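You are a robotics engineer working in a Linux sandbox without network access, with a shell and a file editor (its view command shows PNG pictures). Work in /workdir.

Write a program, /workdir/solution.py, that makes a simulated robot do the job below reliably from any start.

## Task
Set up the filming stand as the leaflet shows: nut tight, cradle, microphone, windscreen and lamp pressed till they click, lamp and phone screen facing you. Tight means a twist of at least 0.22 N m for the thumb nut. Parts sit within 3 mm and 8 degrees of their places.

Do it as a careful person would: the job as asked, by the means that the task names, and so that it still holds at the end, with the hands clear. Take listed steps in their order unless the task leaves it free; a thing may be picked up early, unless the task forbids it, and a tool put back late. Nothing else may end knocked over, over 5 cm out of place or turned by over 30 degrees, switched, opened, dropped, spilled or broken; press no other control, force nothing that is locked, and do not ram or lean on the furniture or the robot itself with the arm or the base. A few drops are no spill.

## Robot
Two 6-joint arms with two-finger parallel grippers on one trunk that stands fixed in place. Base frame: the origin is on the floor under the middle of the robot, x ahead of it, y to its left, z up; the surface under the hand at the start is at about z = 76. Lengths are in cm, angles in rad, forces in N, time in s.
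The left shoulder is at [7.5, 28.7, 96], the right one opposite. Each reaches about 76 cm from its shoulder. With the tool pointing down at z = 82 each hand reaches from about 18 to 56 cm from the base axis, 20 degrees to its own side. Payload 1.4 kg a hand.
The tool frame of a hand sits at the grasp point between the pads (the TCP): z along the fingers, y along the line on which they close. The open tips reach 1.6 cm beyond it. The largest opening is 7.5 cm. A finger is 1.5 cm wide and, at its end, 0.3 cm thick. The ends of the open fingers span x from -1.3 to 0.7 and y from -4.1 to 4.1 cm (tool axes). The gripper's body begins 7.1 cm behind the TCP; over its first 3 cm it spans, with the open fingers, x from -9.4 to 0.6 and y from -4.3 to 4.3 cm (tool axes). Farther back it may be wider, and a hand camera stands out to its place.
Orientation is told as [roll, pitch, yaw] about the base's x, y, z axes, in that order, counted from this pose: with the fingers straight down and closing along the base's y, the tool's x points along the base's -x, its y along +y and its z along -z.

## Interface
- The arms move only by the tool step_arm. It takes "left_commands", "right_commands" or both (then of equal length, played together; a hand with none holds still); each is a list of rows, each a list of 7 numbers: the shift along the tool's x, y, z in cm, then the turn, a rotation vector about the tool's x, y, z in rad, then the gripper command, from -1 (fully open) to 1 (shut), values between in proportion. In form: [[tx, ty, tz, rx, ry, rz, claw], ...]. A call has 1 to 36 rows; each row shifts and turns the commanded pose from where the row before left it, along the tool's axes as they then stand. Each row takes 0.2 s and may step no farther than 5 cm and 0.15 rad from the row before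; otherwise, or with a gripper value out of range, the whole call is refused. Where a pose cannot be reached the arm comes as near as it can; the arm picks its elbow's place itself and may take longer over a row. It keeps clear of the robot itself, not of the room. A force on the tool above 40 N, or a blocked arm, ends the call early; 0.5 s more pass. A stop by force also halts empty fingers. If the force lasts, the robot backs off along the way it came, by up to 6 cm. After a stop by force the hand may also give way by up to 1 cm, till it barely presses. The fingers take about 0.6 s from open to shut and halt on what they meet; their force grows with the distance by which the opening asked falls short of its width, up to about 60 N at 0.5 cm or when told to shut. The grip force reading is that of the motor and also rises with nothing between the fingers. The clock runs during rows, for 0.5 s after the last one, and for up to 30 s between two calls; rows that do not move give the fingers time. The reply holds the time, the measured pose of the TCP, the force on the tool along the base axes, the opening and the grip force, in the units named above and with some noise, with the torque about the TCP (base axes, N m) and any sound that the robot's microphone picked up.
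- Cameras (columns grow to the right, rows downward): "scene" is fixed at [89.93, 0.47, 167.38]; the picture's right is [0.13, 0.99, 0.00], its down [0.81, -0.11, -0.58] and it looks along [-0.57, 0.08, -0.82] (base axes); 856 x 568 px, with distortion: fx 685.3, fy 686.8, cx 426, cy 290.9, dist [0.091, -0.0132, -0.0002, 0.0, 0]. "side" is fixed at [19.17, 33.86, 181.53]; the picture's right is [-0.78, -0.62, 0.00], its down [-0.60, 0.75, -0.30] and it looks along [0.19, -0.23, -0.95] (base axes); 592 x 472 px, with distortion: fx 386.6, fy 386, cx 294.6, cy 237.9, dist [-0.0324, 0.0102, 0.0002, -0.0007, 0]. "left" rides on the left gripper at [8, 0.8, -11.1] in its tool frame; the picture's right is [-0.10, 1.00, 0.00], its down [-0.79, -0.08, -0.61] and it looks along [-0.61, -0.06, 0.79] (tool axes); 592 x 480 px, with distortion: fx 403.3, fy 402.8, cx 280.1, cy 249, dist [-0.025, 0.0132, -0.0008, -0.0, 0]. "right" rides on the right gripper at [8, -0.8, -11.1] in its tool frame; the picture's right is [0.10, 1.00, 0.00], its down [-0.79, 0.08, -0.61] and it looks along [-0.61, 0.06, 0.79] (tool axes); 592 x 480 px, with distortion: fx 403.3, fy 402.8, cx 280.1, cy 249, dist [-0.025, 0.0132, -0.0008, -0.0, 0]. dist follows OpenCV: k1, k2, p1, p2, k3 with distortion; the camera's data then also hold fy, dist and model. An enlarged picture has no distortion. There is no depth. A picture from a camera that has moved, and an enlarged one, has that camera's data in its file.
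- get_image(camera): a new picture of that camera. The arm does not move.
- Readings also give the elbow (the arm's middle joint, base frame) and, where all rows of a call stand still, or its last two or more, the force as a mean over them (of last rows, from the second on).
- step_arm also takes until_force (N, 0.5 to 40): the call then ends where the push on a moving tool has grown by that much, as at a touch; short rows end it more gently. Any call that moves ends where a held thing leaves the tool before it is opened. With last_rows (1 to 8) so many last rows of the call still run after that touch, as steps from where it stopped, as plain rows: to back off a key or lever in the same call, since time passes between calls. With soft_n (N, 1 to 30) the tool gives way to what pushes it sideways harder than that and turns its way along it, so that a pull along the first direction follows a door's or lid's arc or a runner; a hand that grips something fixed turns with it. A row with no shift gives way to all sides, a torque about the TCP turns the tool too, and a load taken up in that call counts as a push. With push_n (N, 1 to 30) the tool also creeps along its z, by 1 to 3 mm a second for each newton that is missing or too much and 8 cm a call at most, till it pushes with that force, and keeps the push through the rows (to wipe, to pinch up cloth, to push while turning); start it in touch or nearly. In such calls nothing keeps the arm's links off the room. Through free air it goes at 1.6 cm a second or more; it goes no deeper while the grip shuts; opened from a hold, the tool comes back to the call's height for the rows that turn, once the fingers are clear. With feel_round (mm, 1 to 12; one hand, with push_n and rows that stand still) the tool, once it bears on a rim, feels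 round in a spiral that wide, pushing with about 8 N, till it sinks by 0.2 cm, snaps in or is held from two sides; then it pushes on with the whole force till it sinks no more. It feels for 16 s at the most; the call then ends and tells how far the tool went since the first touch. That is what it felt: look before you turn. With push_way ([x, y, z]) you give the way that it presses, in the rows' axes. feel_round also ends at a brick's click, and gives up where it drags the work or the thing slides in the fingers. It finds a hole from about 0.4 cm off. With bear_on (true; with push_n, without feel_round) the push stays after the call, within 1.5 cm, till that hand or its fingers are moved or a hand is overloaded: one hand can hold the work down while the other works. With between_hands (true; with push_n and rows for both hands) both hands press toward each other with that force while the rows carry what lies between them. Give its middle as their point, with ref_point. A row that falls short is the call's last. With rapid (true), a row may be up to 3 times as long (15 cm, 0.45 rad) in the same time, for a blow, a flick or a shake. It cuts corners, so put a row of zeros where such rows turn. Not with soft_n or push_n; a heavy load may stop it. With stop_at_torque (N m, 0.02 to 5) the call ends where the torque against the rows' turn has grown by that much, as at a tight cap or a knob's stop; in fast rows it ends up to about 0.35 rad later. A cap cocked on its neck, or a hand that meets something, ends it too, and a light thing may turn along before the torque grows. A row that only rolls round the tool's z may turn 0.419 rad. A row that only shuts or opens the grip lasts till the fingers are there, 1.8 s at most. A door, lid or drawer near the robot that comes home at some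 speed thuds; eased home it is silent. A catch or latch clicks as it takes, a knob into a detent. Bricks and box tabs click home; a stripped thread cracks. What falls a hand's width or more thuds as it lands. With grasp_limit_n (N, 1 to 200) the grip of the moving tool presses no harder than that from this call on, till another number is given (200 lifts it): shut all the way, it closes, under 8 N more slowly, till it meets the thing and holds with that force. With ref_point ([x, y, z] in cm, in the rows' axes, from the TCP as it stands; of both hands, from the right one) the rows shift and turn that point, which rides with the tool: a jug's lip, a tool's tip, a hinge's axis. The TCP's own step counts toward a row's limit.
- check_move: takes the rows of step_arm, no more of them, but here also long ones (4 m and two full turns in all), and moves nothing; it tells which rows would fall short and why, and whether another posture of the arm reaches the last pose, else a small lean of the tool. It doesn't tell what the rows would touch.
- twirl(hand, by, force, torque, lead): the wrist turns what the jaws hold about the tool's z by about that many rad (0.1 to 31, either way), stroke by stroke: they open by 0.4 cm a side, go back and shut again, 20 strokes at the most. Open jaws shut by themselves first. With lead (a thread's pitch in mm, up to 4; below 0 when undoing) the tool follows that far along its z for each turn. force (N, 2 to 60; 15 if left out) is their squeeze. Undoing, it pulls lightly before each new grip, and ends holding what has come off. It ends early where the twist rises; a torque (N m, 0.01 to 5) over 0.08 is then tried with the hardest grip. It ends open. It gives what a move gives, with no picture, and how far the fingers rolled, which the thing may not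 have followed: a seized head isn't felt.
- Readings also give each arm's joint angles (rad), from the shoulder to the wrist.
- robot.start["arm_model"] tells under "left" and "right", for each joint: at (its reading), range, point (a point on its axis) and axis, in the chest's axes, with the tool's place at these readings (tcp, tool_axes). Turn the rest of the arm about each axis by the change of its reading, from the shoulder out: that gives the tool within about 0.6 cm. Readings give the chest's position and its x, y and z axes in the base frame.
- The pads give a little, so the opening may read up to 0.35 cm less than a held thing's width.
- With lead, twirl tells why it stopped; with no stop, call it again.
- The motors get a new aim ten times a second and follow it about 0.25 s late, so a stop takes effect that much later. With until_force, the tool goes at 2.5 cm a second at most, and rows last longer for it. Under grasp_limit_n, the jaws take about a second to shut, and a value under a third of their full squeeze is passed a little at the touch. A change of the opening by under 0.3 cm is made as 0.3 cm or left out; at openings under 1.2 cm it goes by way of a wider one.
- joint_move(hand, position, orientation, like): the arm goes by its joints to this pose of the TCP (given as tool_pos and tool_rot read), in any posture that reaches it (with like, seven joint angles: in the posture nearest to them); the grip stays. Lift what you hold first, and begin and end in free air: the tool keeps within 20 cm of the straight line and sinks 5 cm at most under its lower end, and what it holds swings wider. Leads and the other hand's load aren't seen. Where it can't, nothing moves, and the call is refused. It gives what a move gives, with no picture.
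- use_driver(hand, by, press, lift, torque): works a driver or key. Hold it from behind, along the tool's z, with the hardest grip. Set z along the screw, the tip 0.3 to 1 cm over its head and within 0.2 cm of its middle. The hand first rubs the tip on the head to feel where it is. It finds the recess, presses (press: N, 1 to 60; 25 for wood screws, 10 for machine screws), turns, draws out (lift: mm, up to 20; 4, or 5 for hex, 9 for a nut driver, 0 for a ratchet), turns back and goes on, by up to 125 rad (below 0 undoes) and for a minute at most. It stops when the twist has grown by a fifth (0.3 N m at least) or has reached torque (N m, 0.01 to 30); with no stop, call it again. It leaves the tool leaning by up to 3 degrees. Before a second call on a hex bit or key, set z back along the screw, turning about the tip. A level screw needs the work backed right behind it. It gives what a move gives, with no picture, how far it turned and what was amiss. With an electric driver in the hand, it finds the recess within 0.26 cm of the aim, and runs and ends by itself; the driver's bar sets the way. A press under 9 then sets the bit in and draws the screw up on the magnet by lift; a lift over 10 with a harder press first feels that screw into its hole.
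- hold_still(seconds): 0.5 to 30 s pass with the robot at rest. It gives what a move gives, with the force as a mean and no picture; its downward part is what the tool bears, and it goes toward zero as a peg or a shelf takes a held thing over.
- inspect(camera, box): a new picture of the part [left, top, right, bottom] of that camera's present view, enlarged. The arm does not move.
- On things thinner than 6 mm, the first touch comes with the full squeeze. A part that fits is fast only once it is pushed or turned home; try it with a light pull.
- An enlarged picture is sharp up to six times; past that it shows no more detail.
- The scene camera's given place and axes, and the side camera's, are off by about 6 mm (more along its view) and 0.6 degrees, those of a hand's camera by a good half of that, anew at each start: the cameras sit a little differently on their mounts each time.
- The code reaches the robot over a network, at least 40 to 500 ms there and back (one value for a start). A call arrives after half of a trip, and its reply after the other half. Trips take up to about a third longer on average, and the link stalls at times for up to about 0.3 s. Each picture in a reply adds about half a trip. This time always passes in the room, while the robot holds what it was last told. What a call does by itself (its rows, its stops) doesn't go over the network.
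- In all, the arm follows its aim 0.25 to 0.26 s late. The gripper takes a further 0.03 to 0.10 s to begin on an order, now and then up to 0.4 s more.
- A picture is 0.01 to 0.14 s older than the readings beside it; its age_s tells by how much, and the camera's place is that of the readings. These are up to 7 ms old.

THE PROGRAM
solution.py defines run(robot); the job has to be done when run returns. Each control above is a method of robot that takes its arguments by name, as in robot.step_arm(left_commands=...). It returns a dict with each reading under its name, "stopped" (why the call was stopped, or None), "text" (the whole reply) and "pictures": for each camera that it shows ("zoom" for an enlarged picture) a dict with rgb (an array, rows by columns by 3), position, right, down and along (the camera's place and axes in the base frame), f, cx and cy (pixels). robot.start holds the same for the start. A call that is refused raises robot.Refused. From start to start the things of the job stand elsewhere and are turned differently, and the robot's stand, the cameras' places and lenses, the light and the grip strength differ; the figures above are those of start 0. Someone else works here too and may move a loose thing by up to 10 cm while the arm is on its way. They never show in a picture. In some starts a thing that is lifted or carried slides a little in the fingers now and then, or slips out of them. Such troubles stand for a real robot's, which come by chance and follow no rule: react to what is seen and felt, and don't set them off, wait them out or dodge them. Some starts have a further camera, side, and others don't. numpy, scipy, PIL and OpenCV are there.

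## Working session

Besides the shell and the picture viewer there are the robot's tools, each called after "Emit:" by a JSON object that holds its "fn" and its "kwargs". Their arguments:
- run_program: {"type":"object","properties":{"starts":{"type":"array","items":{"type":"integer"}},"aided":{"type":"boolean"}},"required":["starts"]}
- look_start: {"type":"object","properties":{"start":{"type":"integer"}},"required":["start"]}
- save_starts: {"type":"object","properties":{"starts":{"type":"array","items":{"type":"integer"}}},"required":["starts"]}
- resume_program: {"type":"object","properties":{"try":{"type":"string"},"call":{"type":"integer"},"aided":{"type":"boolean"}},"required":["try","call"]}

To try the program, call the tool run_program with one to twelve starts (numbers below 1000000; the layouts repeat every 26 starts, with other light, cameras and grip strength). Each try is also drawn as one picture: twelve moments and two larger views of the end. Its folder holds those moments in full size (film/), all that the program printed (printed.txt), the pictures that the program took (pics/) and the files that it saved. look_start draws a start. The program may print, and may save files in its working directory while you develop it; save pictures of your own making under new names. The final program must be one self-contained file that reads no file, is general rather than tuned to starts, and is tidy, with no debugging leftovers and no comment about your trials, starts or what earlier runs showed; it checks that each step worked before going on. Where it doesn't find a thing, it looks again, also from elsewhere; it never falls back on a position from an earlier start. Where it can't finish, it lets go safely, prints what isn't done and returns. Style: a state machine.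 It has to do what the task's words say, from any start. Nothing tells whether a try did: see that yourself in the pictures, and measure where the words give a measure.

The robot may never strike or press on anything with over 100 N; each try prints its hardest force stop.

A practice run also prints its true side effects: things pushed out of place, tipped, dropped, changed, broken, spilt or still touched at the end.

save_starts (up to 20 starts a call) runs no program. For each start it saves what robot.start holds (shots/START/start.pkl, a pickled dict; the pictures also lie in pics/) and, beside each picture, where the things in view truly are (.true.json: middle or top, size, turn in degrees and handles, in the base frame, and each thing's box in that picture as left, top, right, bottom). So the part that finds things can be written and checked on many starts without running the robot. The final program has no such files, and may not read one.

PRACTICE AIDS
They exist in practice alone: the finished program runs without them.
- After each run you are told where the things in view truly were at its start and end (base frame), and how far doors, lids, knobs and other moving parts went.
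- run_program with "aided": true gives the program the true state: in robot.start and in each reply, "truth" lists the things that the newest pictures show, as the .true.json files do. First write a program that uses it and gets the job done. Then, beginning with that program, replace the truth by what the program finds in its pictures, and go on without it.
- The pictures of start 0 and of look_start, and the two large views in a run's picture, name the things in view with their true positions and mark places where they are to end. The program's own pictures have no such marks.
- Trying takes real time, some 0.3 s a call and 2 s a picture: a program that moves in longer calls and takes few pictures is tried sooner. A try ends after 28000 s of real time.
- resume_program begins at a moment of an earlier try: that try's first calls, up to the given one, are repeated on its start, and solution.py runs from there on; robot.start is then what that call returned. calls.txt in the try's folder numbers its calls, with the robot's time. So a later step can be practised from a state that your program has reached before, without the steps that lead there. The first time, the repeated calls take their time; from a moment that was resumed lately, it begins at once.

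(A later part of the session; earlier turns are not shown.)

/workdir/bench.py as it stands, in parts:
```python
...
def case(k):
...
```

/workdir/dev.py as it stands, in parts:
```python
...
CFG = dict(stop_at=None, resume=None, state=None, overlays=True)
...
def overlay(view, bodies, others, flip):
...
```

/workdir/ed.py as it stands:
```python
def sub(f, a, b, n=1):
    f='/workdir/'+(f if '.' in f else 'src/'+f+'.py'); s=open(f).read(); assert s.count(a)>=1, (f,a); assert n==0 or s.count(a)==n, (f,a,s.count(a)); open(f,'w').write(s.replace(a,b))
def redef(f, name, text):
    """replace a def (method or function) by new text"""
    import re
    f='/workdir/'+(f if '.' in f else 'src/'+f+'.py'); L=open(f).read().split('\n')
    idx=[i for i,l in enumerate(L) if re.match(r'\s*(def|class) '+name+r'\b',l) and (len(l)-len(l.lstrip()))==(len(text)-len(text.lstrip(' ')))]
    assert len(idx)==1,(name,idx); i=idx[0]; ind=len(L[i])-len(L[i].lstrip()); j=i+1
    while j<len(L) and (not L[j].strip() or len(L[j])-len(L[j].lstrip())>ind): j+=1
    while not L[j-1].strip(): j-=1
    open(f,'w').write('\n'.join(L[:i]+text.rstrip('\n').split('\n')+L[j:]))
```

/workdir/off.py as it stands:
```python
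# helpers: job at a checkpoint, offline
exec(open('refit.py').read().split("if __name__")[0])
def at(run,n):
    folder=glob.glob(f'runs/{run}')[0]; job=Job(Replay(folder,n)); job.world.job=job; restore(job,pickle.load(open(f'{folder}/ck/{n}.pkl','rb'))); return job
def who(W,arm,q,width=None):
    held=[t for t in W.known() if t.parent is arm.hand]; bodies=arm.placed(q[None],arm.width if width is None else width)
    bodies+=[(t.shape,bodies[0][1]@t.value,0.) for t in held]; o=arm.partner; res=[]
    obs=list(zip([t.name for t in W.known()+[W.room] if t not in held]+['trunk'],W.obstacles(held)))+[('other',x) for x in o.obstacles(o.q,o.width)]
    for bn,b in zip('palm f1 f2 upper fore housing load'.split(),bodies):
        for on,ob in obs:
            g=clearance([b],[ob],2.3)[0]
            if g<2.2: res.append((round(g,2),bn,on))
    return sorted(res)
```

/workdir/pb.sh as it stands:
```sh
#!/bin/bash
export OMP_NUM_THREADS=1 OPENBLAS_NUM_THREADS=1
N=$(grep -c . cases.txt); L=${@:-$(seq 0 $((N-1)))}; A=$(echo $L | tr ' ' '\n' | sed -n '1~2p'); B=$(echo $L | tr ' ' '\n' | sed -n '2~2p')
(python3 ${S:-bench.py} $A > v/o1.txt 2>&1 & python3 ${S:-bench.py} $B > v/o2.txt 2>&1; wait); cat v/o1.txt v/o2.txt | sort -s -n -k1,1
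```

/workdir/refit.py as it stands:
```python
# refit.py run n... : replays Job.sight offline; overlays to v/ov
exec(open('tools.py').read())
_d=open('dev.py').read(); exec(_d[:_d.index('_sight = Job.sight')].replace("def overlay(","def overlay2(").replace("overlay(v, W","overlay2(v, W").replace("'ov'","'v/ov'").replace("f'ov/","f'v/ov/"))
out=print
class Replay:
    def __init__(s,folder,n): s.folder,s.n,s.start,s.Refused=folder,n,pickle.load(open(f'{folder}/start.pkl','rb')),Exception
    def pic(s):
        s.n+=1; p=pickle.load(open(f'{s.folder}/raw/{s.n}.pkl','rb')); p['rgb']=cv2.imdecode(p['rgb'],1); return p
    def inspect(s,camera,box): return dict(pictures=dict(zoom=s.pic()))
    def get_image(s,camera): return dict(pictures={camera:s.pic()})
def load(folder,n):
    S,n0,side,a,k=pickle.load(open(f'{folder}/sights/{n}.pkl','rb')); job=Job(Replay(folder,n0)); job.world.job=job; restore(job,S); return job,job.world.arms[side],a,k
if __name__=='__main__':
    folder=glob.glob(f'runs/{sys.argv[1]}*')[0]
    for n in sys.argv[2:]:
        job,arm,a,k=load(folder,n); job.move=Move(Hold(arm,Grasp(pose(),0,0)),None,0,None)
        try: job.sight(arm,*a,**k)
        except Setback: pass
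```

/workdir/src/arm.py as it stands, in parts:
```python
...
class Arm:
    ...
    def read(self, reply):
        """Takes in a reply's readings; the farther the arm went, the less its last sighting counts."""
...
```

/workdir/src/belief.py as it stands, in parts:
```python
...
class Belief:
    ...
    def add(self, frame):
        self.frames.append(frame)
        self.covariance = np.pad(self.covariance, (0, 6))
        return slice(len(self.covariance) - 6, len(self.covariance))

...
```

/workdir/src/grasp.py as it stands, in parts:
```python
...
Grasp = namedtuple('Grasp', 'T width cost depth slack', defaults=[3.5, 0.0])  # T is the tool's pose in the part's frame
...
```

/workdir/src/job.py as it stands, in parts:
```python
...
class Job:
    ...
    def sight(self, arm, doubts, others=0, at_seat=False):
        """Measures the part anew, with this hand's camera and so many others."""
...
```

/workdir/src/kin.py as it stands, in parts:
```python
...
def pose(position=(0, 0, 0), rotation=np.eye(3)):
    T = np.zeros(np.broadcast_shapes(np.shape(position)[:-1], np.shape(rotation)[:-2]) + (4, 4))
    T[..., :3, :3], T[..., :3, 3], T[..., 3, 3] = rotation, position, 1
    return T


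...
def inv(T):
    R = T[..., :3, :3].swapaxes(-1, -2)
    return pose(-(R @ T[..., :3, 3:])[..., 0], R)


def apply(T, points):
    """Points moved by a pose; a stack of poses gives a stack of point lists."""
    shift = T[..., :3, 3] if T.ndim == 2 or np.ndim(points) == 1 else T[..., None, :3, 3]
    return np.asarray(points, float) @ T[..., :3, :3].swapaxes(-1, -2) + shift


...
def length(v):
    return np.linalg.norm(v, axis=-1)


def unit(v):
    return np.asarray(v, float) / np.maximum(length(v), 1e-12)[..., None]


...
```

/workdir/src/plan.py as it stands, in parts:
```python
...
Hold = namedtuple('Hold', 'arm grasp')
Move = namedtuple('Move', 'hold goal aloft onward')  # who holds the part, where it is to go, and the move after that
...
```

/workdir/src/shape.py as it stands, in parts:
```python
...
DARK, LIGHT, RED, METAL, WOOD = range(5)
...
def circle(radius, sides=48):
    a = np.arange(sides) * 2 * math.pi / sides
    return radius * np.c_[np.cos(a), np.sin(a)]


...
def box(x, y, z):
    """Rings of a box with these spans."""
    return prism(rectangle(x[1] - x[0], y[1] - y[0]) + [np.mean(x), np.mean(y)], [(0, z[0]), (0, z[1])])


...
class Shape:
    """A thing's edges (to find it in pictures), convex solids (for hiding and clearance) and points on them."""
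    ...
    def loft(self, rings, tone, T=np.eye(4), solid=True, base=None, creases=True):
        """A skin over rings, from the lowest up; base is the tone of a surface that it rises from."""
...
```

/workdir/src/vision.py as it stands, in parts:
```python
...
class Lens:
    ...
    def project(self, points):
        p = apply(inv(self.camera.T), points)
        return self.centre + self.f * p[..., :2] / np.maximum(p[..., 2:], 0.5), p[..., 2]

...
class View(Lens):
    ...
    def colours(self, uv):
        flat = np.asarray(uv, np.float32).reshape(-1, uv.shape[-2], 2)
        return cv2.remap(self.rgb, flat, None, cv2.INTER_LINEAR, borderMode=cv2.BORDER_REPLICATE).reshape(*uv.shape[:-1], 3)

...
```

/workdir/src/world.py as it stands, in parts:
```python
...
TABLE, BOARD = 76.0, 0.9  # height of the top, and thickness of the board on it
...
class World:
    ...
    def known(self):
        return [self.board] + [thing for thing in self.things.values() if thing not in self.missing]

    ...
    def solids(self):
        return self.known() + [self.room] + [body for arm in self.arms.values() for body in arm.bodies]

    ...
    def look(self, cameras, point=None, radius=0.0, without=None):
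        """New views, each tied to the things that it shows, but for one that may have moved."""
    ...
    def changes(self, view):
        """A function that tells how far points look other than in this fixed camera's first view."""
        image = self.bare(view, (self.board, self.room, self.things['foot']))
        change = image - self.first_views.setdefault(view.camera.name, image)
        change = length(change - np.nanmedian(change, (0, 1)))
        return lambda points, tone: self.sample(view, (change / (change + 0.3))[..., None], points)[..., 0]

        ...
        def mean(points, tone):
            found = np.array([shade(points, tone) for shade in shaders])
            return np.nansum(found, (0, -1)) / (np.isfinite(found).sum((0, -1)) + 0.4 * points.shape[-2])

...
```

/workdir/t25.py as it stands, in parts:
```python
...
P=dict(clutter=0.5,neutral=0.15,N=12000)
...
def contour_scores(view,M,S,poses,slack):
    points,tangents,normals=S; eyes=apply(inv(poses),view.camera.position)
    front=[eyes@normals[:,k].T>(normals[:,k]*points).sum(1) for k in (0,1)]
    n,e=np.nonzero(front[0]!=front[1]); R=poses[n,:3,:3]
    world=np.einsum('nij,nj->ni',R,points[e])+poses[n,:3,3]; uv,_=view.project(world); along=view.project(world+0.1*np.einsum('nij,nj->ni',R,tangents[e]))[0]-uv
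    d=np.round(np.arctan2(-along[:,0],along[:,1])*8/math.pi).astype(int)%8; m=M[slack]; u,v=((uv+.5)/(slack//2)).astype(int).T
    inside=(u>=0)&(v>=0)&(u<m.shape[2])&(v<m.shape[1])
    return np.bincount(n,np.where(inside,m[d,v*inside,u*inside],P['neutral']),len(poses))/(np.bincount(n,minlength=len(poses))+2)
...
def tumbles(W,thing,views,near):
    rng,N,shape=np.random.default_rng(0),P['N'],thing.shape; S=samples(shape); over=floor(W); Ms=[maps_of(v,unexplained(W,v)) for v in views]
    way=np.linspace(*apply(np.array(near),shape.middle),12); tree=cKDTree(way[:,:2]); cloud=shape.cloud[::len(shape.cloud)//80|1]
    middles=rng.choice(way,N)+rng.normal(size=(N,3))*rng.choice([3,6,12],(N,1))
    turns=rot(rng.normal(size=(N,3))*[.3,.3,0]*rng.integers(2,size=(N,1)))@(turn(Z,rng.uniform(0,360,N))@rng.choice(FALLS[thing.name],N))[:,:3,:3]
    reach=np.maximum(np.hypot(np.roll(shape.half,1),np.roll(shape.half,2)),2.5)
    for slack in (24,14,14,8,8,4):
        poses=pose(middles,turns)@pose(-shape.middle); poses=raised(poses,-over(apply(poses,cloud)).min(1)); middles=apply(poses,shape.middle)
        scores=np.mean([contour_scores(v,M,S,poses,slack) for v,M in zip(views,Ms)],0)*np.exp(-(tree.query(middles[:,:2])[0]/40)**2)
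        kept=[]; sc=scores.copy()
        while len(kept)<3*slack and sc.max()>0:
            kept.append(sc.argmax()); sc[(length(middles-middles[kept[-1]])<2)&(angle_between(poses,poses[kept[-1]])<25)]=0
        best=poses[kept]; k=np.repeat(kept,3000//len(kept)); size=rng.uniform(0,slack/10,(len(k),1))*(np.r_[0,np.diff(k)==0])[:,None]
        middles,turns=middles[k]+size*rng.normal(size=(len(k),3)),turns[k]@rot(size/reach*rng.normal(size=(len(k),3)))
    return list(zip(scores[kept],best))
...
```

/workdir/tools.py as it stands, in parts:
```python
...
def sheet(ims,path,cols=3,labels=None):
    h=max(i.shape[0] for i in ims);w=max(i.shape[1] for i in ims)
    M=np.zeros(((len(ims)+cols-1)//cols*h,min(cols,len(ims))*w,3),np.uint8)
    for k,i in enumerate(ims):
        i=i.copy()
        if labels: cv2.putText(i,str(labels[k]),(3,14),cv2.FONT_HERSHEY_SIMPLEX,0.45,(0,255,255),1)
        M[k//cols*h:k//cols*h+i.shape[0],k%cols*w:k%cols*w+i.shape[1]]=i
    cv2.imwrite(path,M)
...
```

```bash
cd /workdir && python3 - <<'E'
exec(open('ed.py').read())
sub('t25.py',"scores=np.mean([contour_scores(v,M,S,poses,slack) for v,M in zip(views,Ms)],0)*np.exp","""found=np.array([c(apply(poses,core),None) for c in Cs]); changed=(np.nansum(found,(0,2))+P['un']*0.4*len(core))/(np.isfinite(found).sum((0,2))+0.4*len(core))
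        scores=np.mean([contour_scores(v,M,S,poses,slack) for v,M in zip(views,Ms)],0)*np.minimum(0.5+changed,1)*np.exp""")
sub('t25.py',"    reach=","    Cs=[W.changes(v) for v in views if v.camera.name in W.fixed]; core=np.vstack([c.mean(0)+share*(c-c.mean(0)) for c in shape.corners for share in (0.3,0.8)]); core=core[::len(core)//30|1]\n    reach=")
sub('t25.py',"N=12000","N=12000,un=0.35")
sub('t25.py',"kept.append(sc.argmax());","kept.append(sc.argmax()); sc[length(middles-middles[kept[-1]])<4]*=0.97;")
sub('t25.py',"[3,6,12]","[3,6,10,20]")
E
time S=t25.py ./pb.sh | cut -c1-130
```

```text
0 nut 3s rank 0 far 0.00 | 0.56 [ 52.5 -17.6  77.5] [-0.   0.1  1. ] | 0.56 [ 52.6 -17.7  77.4] [0. 0. 1.]
1 cradl 3s rank 0 far 0.30 | 0.43 [ 33.4 -27.3  77.4] [-1.  0.  0.] | 0.43 [ 32.9 -26.5  77.5] [-1. -0. -0.]
2 cradl 3s rank 0 far 0.34 | 0.42 [ 49.4 -14.3  77.3] [-1.  0.  0.] | 0.41 [ 49.5 -13.4  77.4] [-1.   0.  -0.1]
3 lamp 3s rank 1 far 0.36 | 0.40 [61.4 28.1 77.6] [-1.  0. -0.] | 0.40 [62.  27.8 77.6] [-1. -0. -0.]
4 lamp 2s rank 0 far 0.29 | 0.38 [65.4 44.6 77.9] [-1.   0.1  0. ] | 0.37 [65.9 44.4 77.5] [-1. -0.  0.]
5 cradl 2s rank 0 far 0.32 | 0.42 [ 40.6 -25.4  77.5] [-1.  -0.   0.1] | 0.40 [ 39.6 -25.   77.7] [1.  0.1 0.2]
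6 lamp 2s rank NONE far 0.23 | 0.23 [47.9  2.8 84.7] [-0.3  0.8  0.5] | 0.21 [46.4  7.1 87.1] [-0.3 -0.7 -0.7]
7 remot 2s rank 0 far 0.32 | 0.46 [ 35.7 -21.3  78.1] [ 0.2 -0.1 -1. ] | 0.44 [ 35.9 -21.2  78.2] [-0.3 -0.1 -1. ]
8 nut 2s rank 0 far 0.00 | 0.52 [ 36.2 -16.2  77.8] [-0.  -0.1  1. ] | 0.52 [ 36.2 -16.2  77.8] [ 0.  -0.1  1. ]
9 bar 2s rank 0 far 0.40 | 0.46 [30.5 -1.2 78.2] [-0. -0.  1.] | 0.45 [30.4 -1.4 78.2] [-0.1 -0.   1. ]
10 cradl 2s rank 2 far 0.43 | 0.43 [38.5 -4.  79.5] [-0.7  0.2 -0.7] | 0.43 [39.4 -4.8 78.4] [-0.6 -0.1  0.8]
11 cradl 2s rank 0 far 0.29 | 0.41 [ 42.8 -40.8  77.8] [-1.   0.1  0.1] | 0.38 [ 42.6 -40.7  78.3] [-0.9 -0.  -0.3]
12 lamp 2s rank NONE far 0.23 | 0.23 [42.6 11.3 82.8] [-0.8  0.6  0.2] | 0.23 [44.6 13.5 80.1] [-1.  -0.1 -0.1]
13 winds 3s rank 0 far 0.00 | 0.45 [33.5 38.3 78.9] [0.  0.1 1. ] | 0.45 [33.3 38.3 78.9] [-0.   0.1  1. ]
14 micro 3s rank 0 far 0.27 | 0.38 [44.2 27.9 77.7] [-0.9 -0.5  0. ] | 0.38 [44.1 27.9 77.8] [-0.7  0.7  0. ]
15 bar 2s rank 0 far 0.39 | 0.50 [35.1  7.  78.5] [-0.7  0.   0.7] | 0.47 [34.7  7.5 78.2] [-0.4  0.   0.9]
16 phone 2s rank NONE far 0.26 | 0.27 [ 48.6 -23.   84.5] [-0.3 -0.6 -0.8] | 0.26 [ 54.9 -20.5  81.7] [ 0.4 -0.9  0.3]
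17 micro 3s rank 8 far 0.39 | 0.39 [46.8 26.1 78. ] [-0.6  0.8  0.3] | 0.39 [33.6 22.9 77.1] [-0.8 -0.6 -0.2]
18 bar 2s rank 0 far 0.41 | 0.51 [39.1  0.2 77.8] [ 0.2 -0.1  1. ] | 0.48 [37.   3.6 77.7] [-0.1 -0.1  1. ]
19 phone 2s rank 0 far 0.35 | 0.36 [ 61.  -33.3  84.1] [0.2 0.1 1. ] | 0.35 [50.1  1.1 80.7] [-0.2  1.  -0.1]
20 micro 3s rank 0 far 0.24 | 0.34 [35.5 23.5 77.8] [ 0.2  1.  -0. ] | 0.33 [35.3 23.6 77.9] [-0.  -1.  -0.1]
21 bar 3s rank 0 far 0.36 | 0.42 [25.1 -1.  78.6] [0.1 0.  1. ] | 0.42 [25.1 -0.7 78.6] [-0. -0.  1.]
22 micro 3s rank 0 far 0.00 | 0.45 [47.1 18.7 78.2] [-1.   0.2 -0.2] | 0.45 [47.4 18.6 78.1] [-0.6 -0.8 -0. ]
23 micro 3s rank 1 far 0.24 | 0.33 [51.8 13.6 78.5] [-1.   0.1  0.2] | 0.33 [51.9 13.9 78.1] [-0.8 -0.5  0.1]
24 bar 2s rank 0 far 0.39 | 0.44 [33.7 -1.7 78.4] [-0.6  0.   0.8] | 0.44 [36.8 -2.4 78.5] [ 0.7 -0.   0.7]
25 phone 2s rank NONE far 0.29 | 0.39 [ 51.4 -34.1  79.2] [-1.   0.1 -0.3] | 0.39 [ 51.4 -34.1  79.2] [-1.  -0.1  0.2]
26 winds 3s rank 0 far 0.00 | 0.51 [40.5 33.9 78.8] [ 0. -0.  1.] | 0.51 [40.5 33.9 78.8] [0. 0. 1.]
27 bar 2s rank 0 far 0.42 | 0.48 [36.8  3.6 78.5] [0. 0. 1.] | 0.48 [36.6  3.2 78.8] [0.1 0.  1. ]
28 phone 2s rank 0 far 0.24 | 0.30 [ 55.  -26.3  84.2] [ 0.2 -0.1 -1. ] | 0.29 [ 55.8 -26.   84.2] [-0.2 -0.7  0.6]
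29 winds 3s rank 0 far 0.00 | 0.34 [29.6 37.  79. ] [-0.1  0.   1. ] | 0.34 [29.5 37.1 79. ] [ 0.  -0.1  1. ]
30 micro 3s rank 0 far 0.28 | 0.40 [42.2 37.3 77.8] [-0.9 -0.5  0.2] | 0.39 [42.4 37.4 77.8] [-0.9  0.3  0.1]
31 bar 2s rank 0 far 0.44 | 0.44 [31.3 13.5 78.1] [-0.3  0.   0.9] | 0.44 [22.  21.  77.3] [-1.   0.  -0.1]
32 phone 2s rank 0 far 0.26 | 0.34 [ 49.3 -25.4  77.9] [-1.  -0.1 -0.3] | 0.33 [ 49.5 -25.8  77.6] [-1.   0.1  0.2]
33 lamp 3s rank NONE far 0.26 | 0.26 [47.8 13.5 83.4] [-0.6 -0.8 -0.1] | 0.26 [50.2 16.6 82.5] [-0.4 -0.8  0.4]
real	1m25.259s
user	2m38.481s
sys	0m8.426s
```

```bash
cd /workdir && cat t19.py; cat > v/t.py <<'E'
exec(open('bench.py').read().split("if __name__")[0])
ims=[]
for k in (15,31,18,21,25,9):
    job,thing,want=case(k); W=job.world; W.missing.add(thing)
    W.room.shape=Shape(4.0).loft(box((-20, 60), (-100, 100), (-4, -BOARD)),METAL)
    views=W.look(W.lenses)
    for v in views[:2]:
        im=overlay(v,W.known(),W.solids())
        for z in (-0.9,-3.9):
            uv,d=v.project(apply(W.board.T,np.c_[np.full(100,-20),np.linspace(-60,60,100),np.full(100,z)]))
            for p in uv[d>3]: cv2.circle(im,tuple(map(int,p)),1,(255,0,0),-1)
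        ims.append(cv2.resize(im[::-1,::-1],None,fx=.75,fy=.75))
sheet(ims,'v/m.png',4)
E
python3 v/t.py
```

```text
exec(open('off.py').read())
for s in map(int,sys.argv[1:]):
    r=Replay(f'shots/{s}',s); job=Job(r); W=job.world; W.job=job; pictures=r.start['pictures']; P=true_poses(s)
    W.take=lambda name,*a: View(pictures[name], W.lenses[name].camera)
    W.find_board([W.take(name) for name in W.fixed + list(HANDS)]); CFG['overlays']=False; dump=lambda *a:0; out=lambda *a:0; t0=time.time()
    F=W.find([W.things[n] for n in LOOSE])
    print(s,{n[:3]:(round(float(F[W.things[n]][0][0]),2),round(float(length(apply(inv(W.board.T)@W.things[n].T,W.things[n].shape.middle)-apply(inv(P['board'])@P[n],W.things[n].shape.middle))),1),int(np.degrees(np.arccos(min(1,abs(W.things[n].T[2,2]) if n!='cradle' else abs(W.things[n].T[2,0])))))) for n in LOOSE},'%.0fs'%(time.time()-t0),flush=True)
for a in W.arms.values(): print([round(float(a.chain.margin(a.joints_for(tool_pose([x,y*a.sign,z],h*a.sign,l)))),2) for x,y,z,h,l in LOOKOUTS])
```

View /workdir/v/m.png

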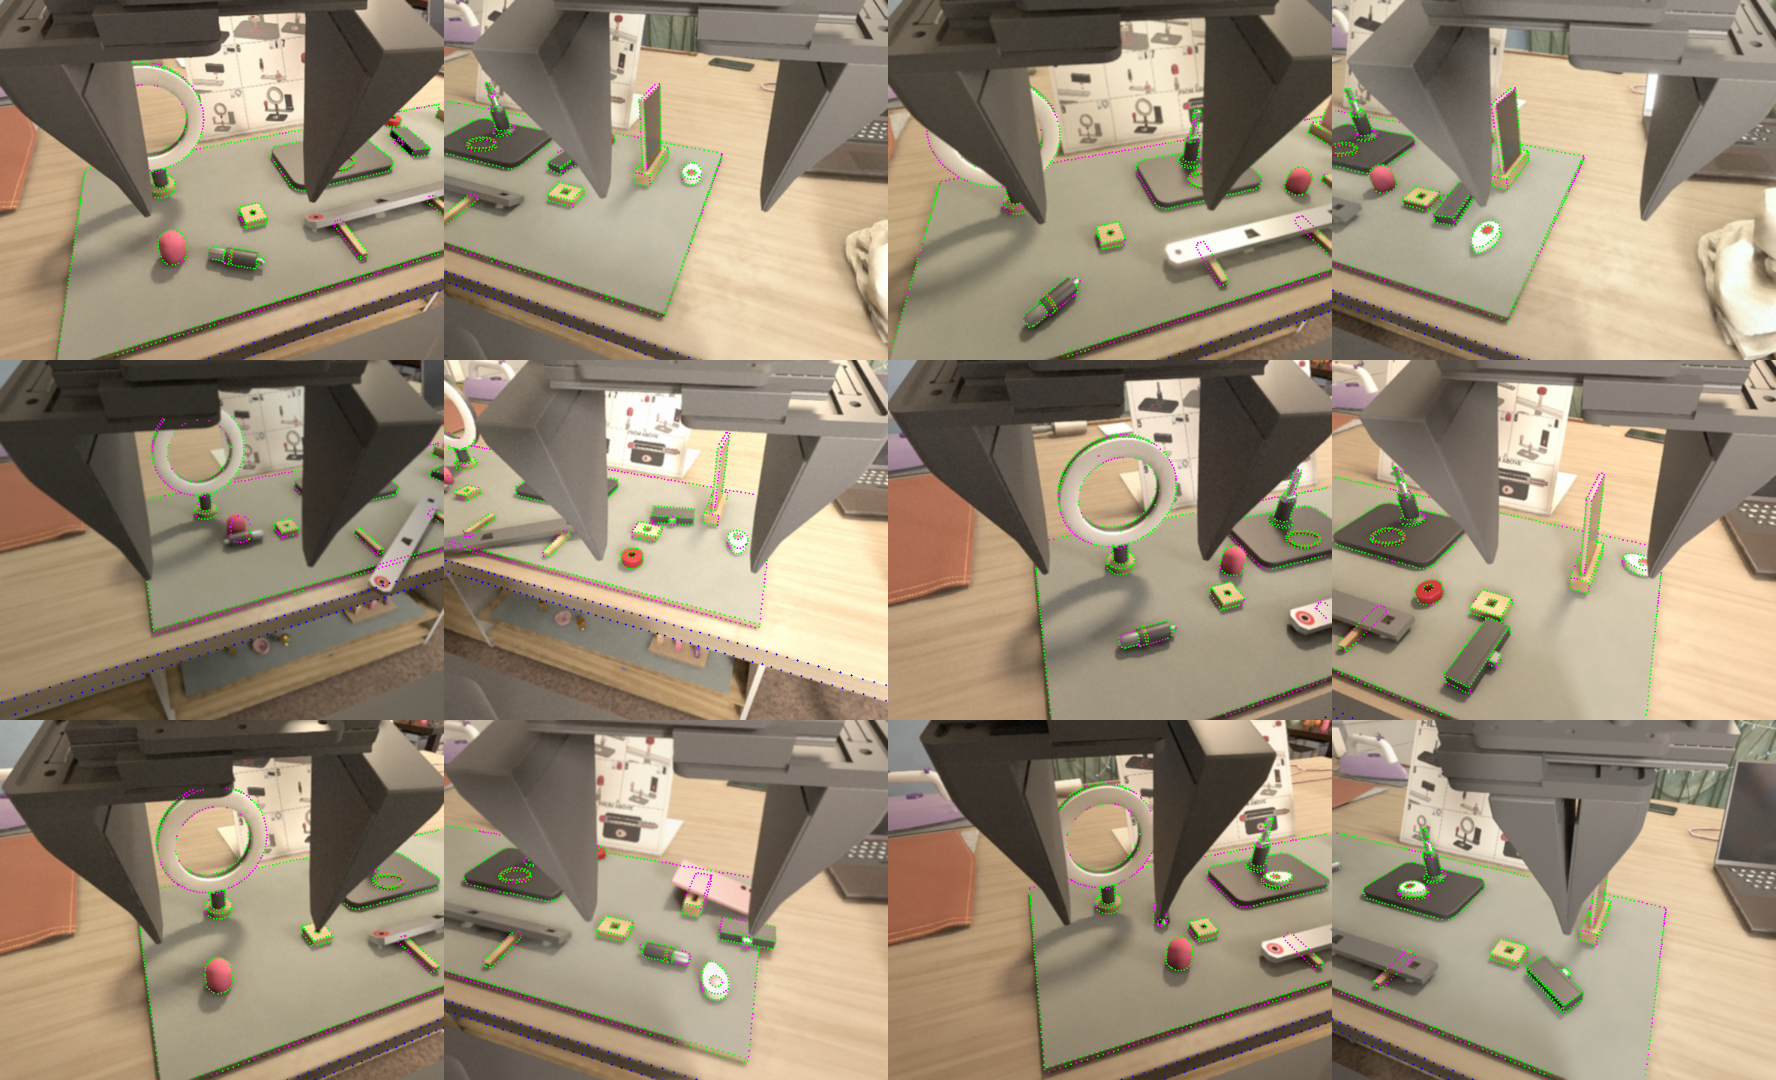

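```bash
cd /workdir && grep -E "see phone" runs/033_start22/log.txt runs/033_start43/log.txt | cut -c1-120; cat > v/t.py <<'E'
exec(open('off.py').read()); out=lambda *a:0; CFG['overlays']=False
ims=[]
for run in ('033_start22','033_start43'):
  ns=[int(l.split()[0]) for l in open(f'runs/{run}/log.txt') if 'see phone' in l]
  for n in ns[:-1]:
    job,arm,a,k=load(f'runs/{run}',n); W=job.world; job.move=Move(Hold(arm,Grasp(pose(),0,0)),None,0,None); got=[]
    f=W.look; W.look=lambda *a,**k:(got.append(f(*a,**k)),got[-1])[1]
    try: job.sight(arm,*a,**k)
    except Exception as e: continue
    T=W.things['phone'].T
    for v in got[0]:
        e=unit(apply(inv(T),v.camera.position)-7*Z)
        if abs(e[0])<0.35: continue
        z,y=np.mgrid[15.5:-0.5:-1/20,-4.5:4.5:1/20]; p=np.stack([0*z+(0.26 if e[0]>0 else -0.38),y,z],-1)
        ims.append(np.uint8(np.clip(v.colours(v.project(apply(T,p))[0]),0,255))[:,:,::-1])
sheet(ims[:20],'v/m.png',10)
E
python3 v/t.py
```

```text
runs/033_start22/log.txt:  357 see phone 0.50 [right:0.62 scene:0.63] togrip [ -2.7  -3.5 -91.5]mm [-1.3  1.4 -0.4]
runs/033_start22/log.txt:  360 see phone 0.52 [right:0.65] togrip [  4.8   0.2 -45.7]mm [-0.4  1.6 -0.3]
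runs/033_start22/log.txt:  363 see phone 0.50 [right:0.54] togrip [1.8 0.8 1.2]mm [-0.6 -0.1 -0.3]
runs/033_start22/log.txt:  371 see phone 0.66 [right:0.57 scene:0.68] inhand 
runs/033_start22/log.txt:  377 see phone 0.61 [left:0.58 scene:0.30] inhand [1.8 2.2 0.5]mm [ 0.5 -0.6 -1.1]
runs/033_start22/log.txt:  380 see phone 0.77 [left:0.58] inhand [-0.  -0.2  0. ]mm [-0.1  0.  -0. ]
runs/033_start22/log.txt:  382 see phone 0.77 [left:0.52] inhand [0.5 0.3 0.2]mm [ 0.1 -0.2  0.5]
runs/033_start22/log.txt:  392 see phone 0.79 [left:0.56 right:0.73] inhand [ -3.5  71.9 106.4]mm [ 61.1  62.1 -72.6]
runs/033_start22/log.txt:  400 see phone 0.68 [left:0.00 scene:0.67 right:0.82] inhand [-1.3  0.9 -0.9]mm [0.1 0.1 0.5] 
runs/033_start22/log.txt:  405 see phone 0.54 [left:0.66 scene:0.68 right:0.74] inhand [0.1 0.  0.1]mm [0. 0. 0.] toseat
runs/033_start22/log.txt:  411 see phone 0.85 [left:0.54] inhand [0.  0.  0.3]mm [0.  0.1 0. ] toseat [ 1.  -0.1  1.7]mm
runs/033_start22/log.txt:  415 see phone 0.66 [left:0.39] toseat [ 0.2  0.4 -0. ]mm [ 0.4 -1.   0.2] sd [0.8  0.57 0.52]
runs/033_start22/log.txt:  468 see phone 0.58 [left:0.69 right:0.72 scene:0.61 side:0.68]
runs/033_start43/log.txt:  464 see phone 0.64 [right:0.60 side:0.58] togrip [  2.6  -3.3 -36.5]mm [-0.6  0.8  1. ]
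runs/033_start43/log.txt:  467 see phone 0.67 [right:0.64] togrip [  0.2   2.2 -26.1]mm [-0.5  0.1  0.3]
runs/033_start43/log.txt:  469 see phone 0.70 [right:0.69] togrip [ 1.4 -0.2  0.1]mm [-0.4  1.  -0.4]
runs/033_start43/log.txt:  475 see phone 0.68 [right:0.55 side:0.56] inhand 
runs/033_start43/log.txt:  482 see phone 0.66 [right:0.00 left:0.72 scene:0.65] inhand [-0.6  0.3 -0.2]mm [ 0.4 -0.3  1.
runs/033_start43/log.txt:  488 see phone 0.77 [right:0.82 left:0.66 scene:0.68] inhand [-0.1  0.1  0.9]mm [ 0.   0.  -0.
runs/033_start43/log.txt:  496 see phone 0.69 [right:0.61] inhand [1.4 0.1 0.1]mm [-0.  -1.1  0.1] toseat [3.4 0.5 1.6]m
runs/033_start43/log.txt:  500 see phone 0.80 [right:0.70] toseat [0.8 0.4 1.2]mm [-0.2  1.4 -0.7] sd [0.75 0.5  0.4 ]
runs/033_start43/log.txt:  551 see phone 0.61 [left:0.71 right:0.68 scene:0.72 side:0.75]
```

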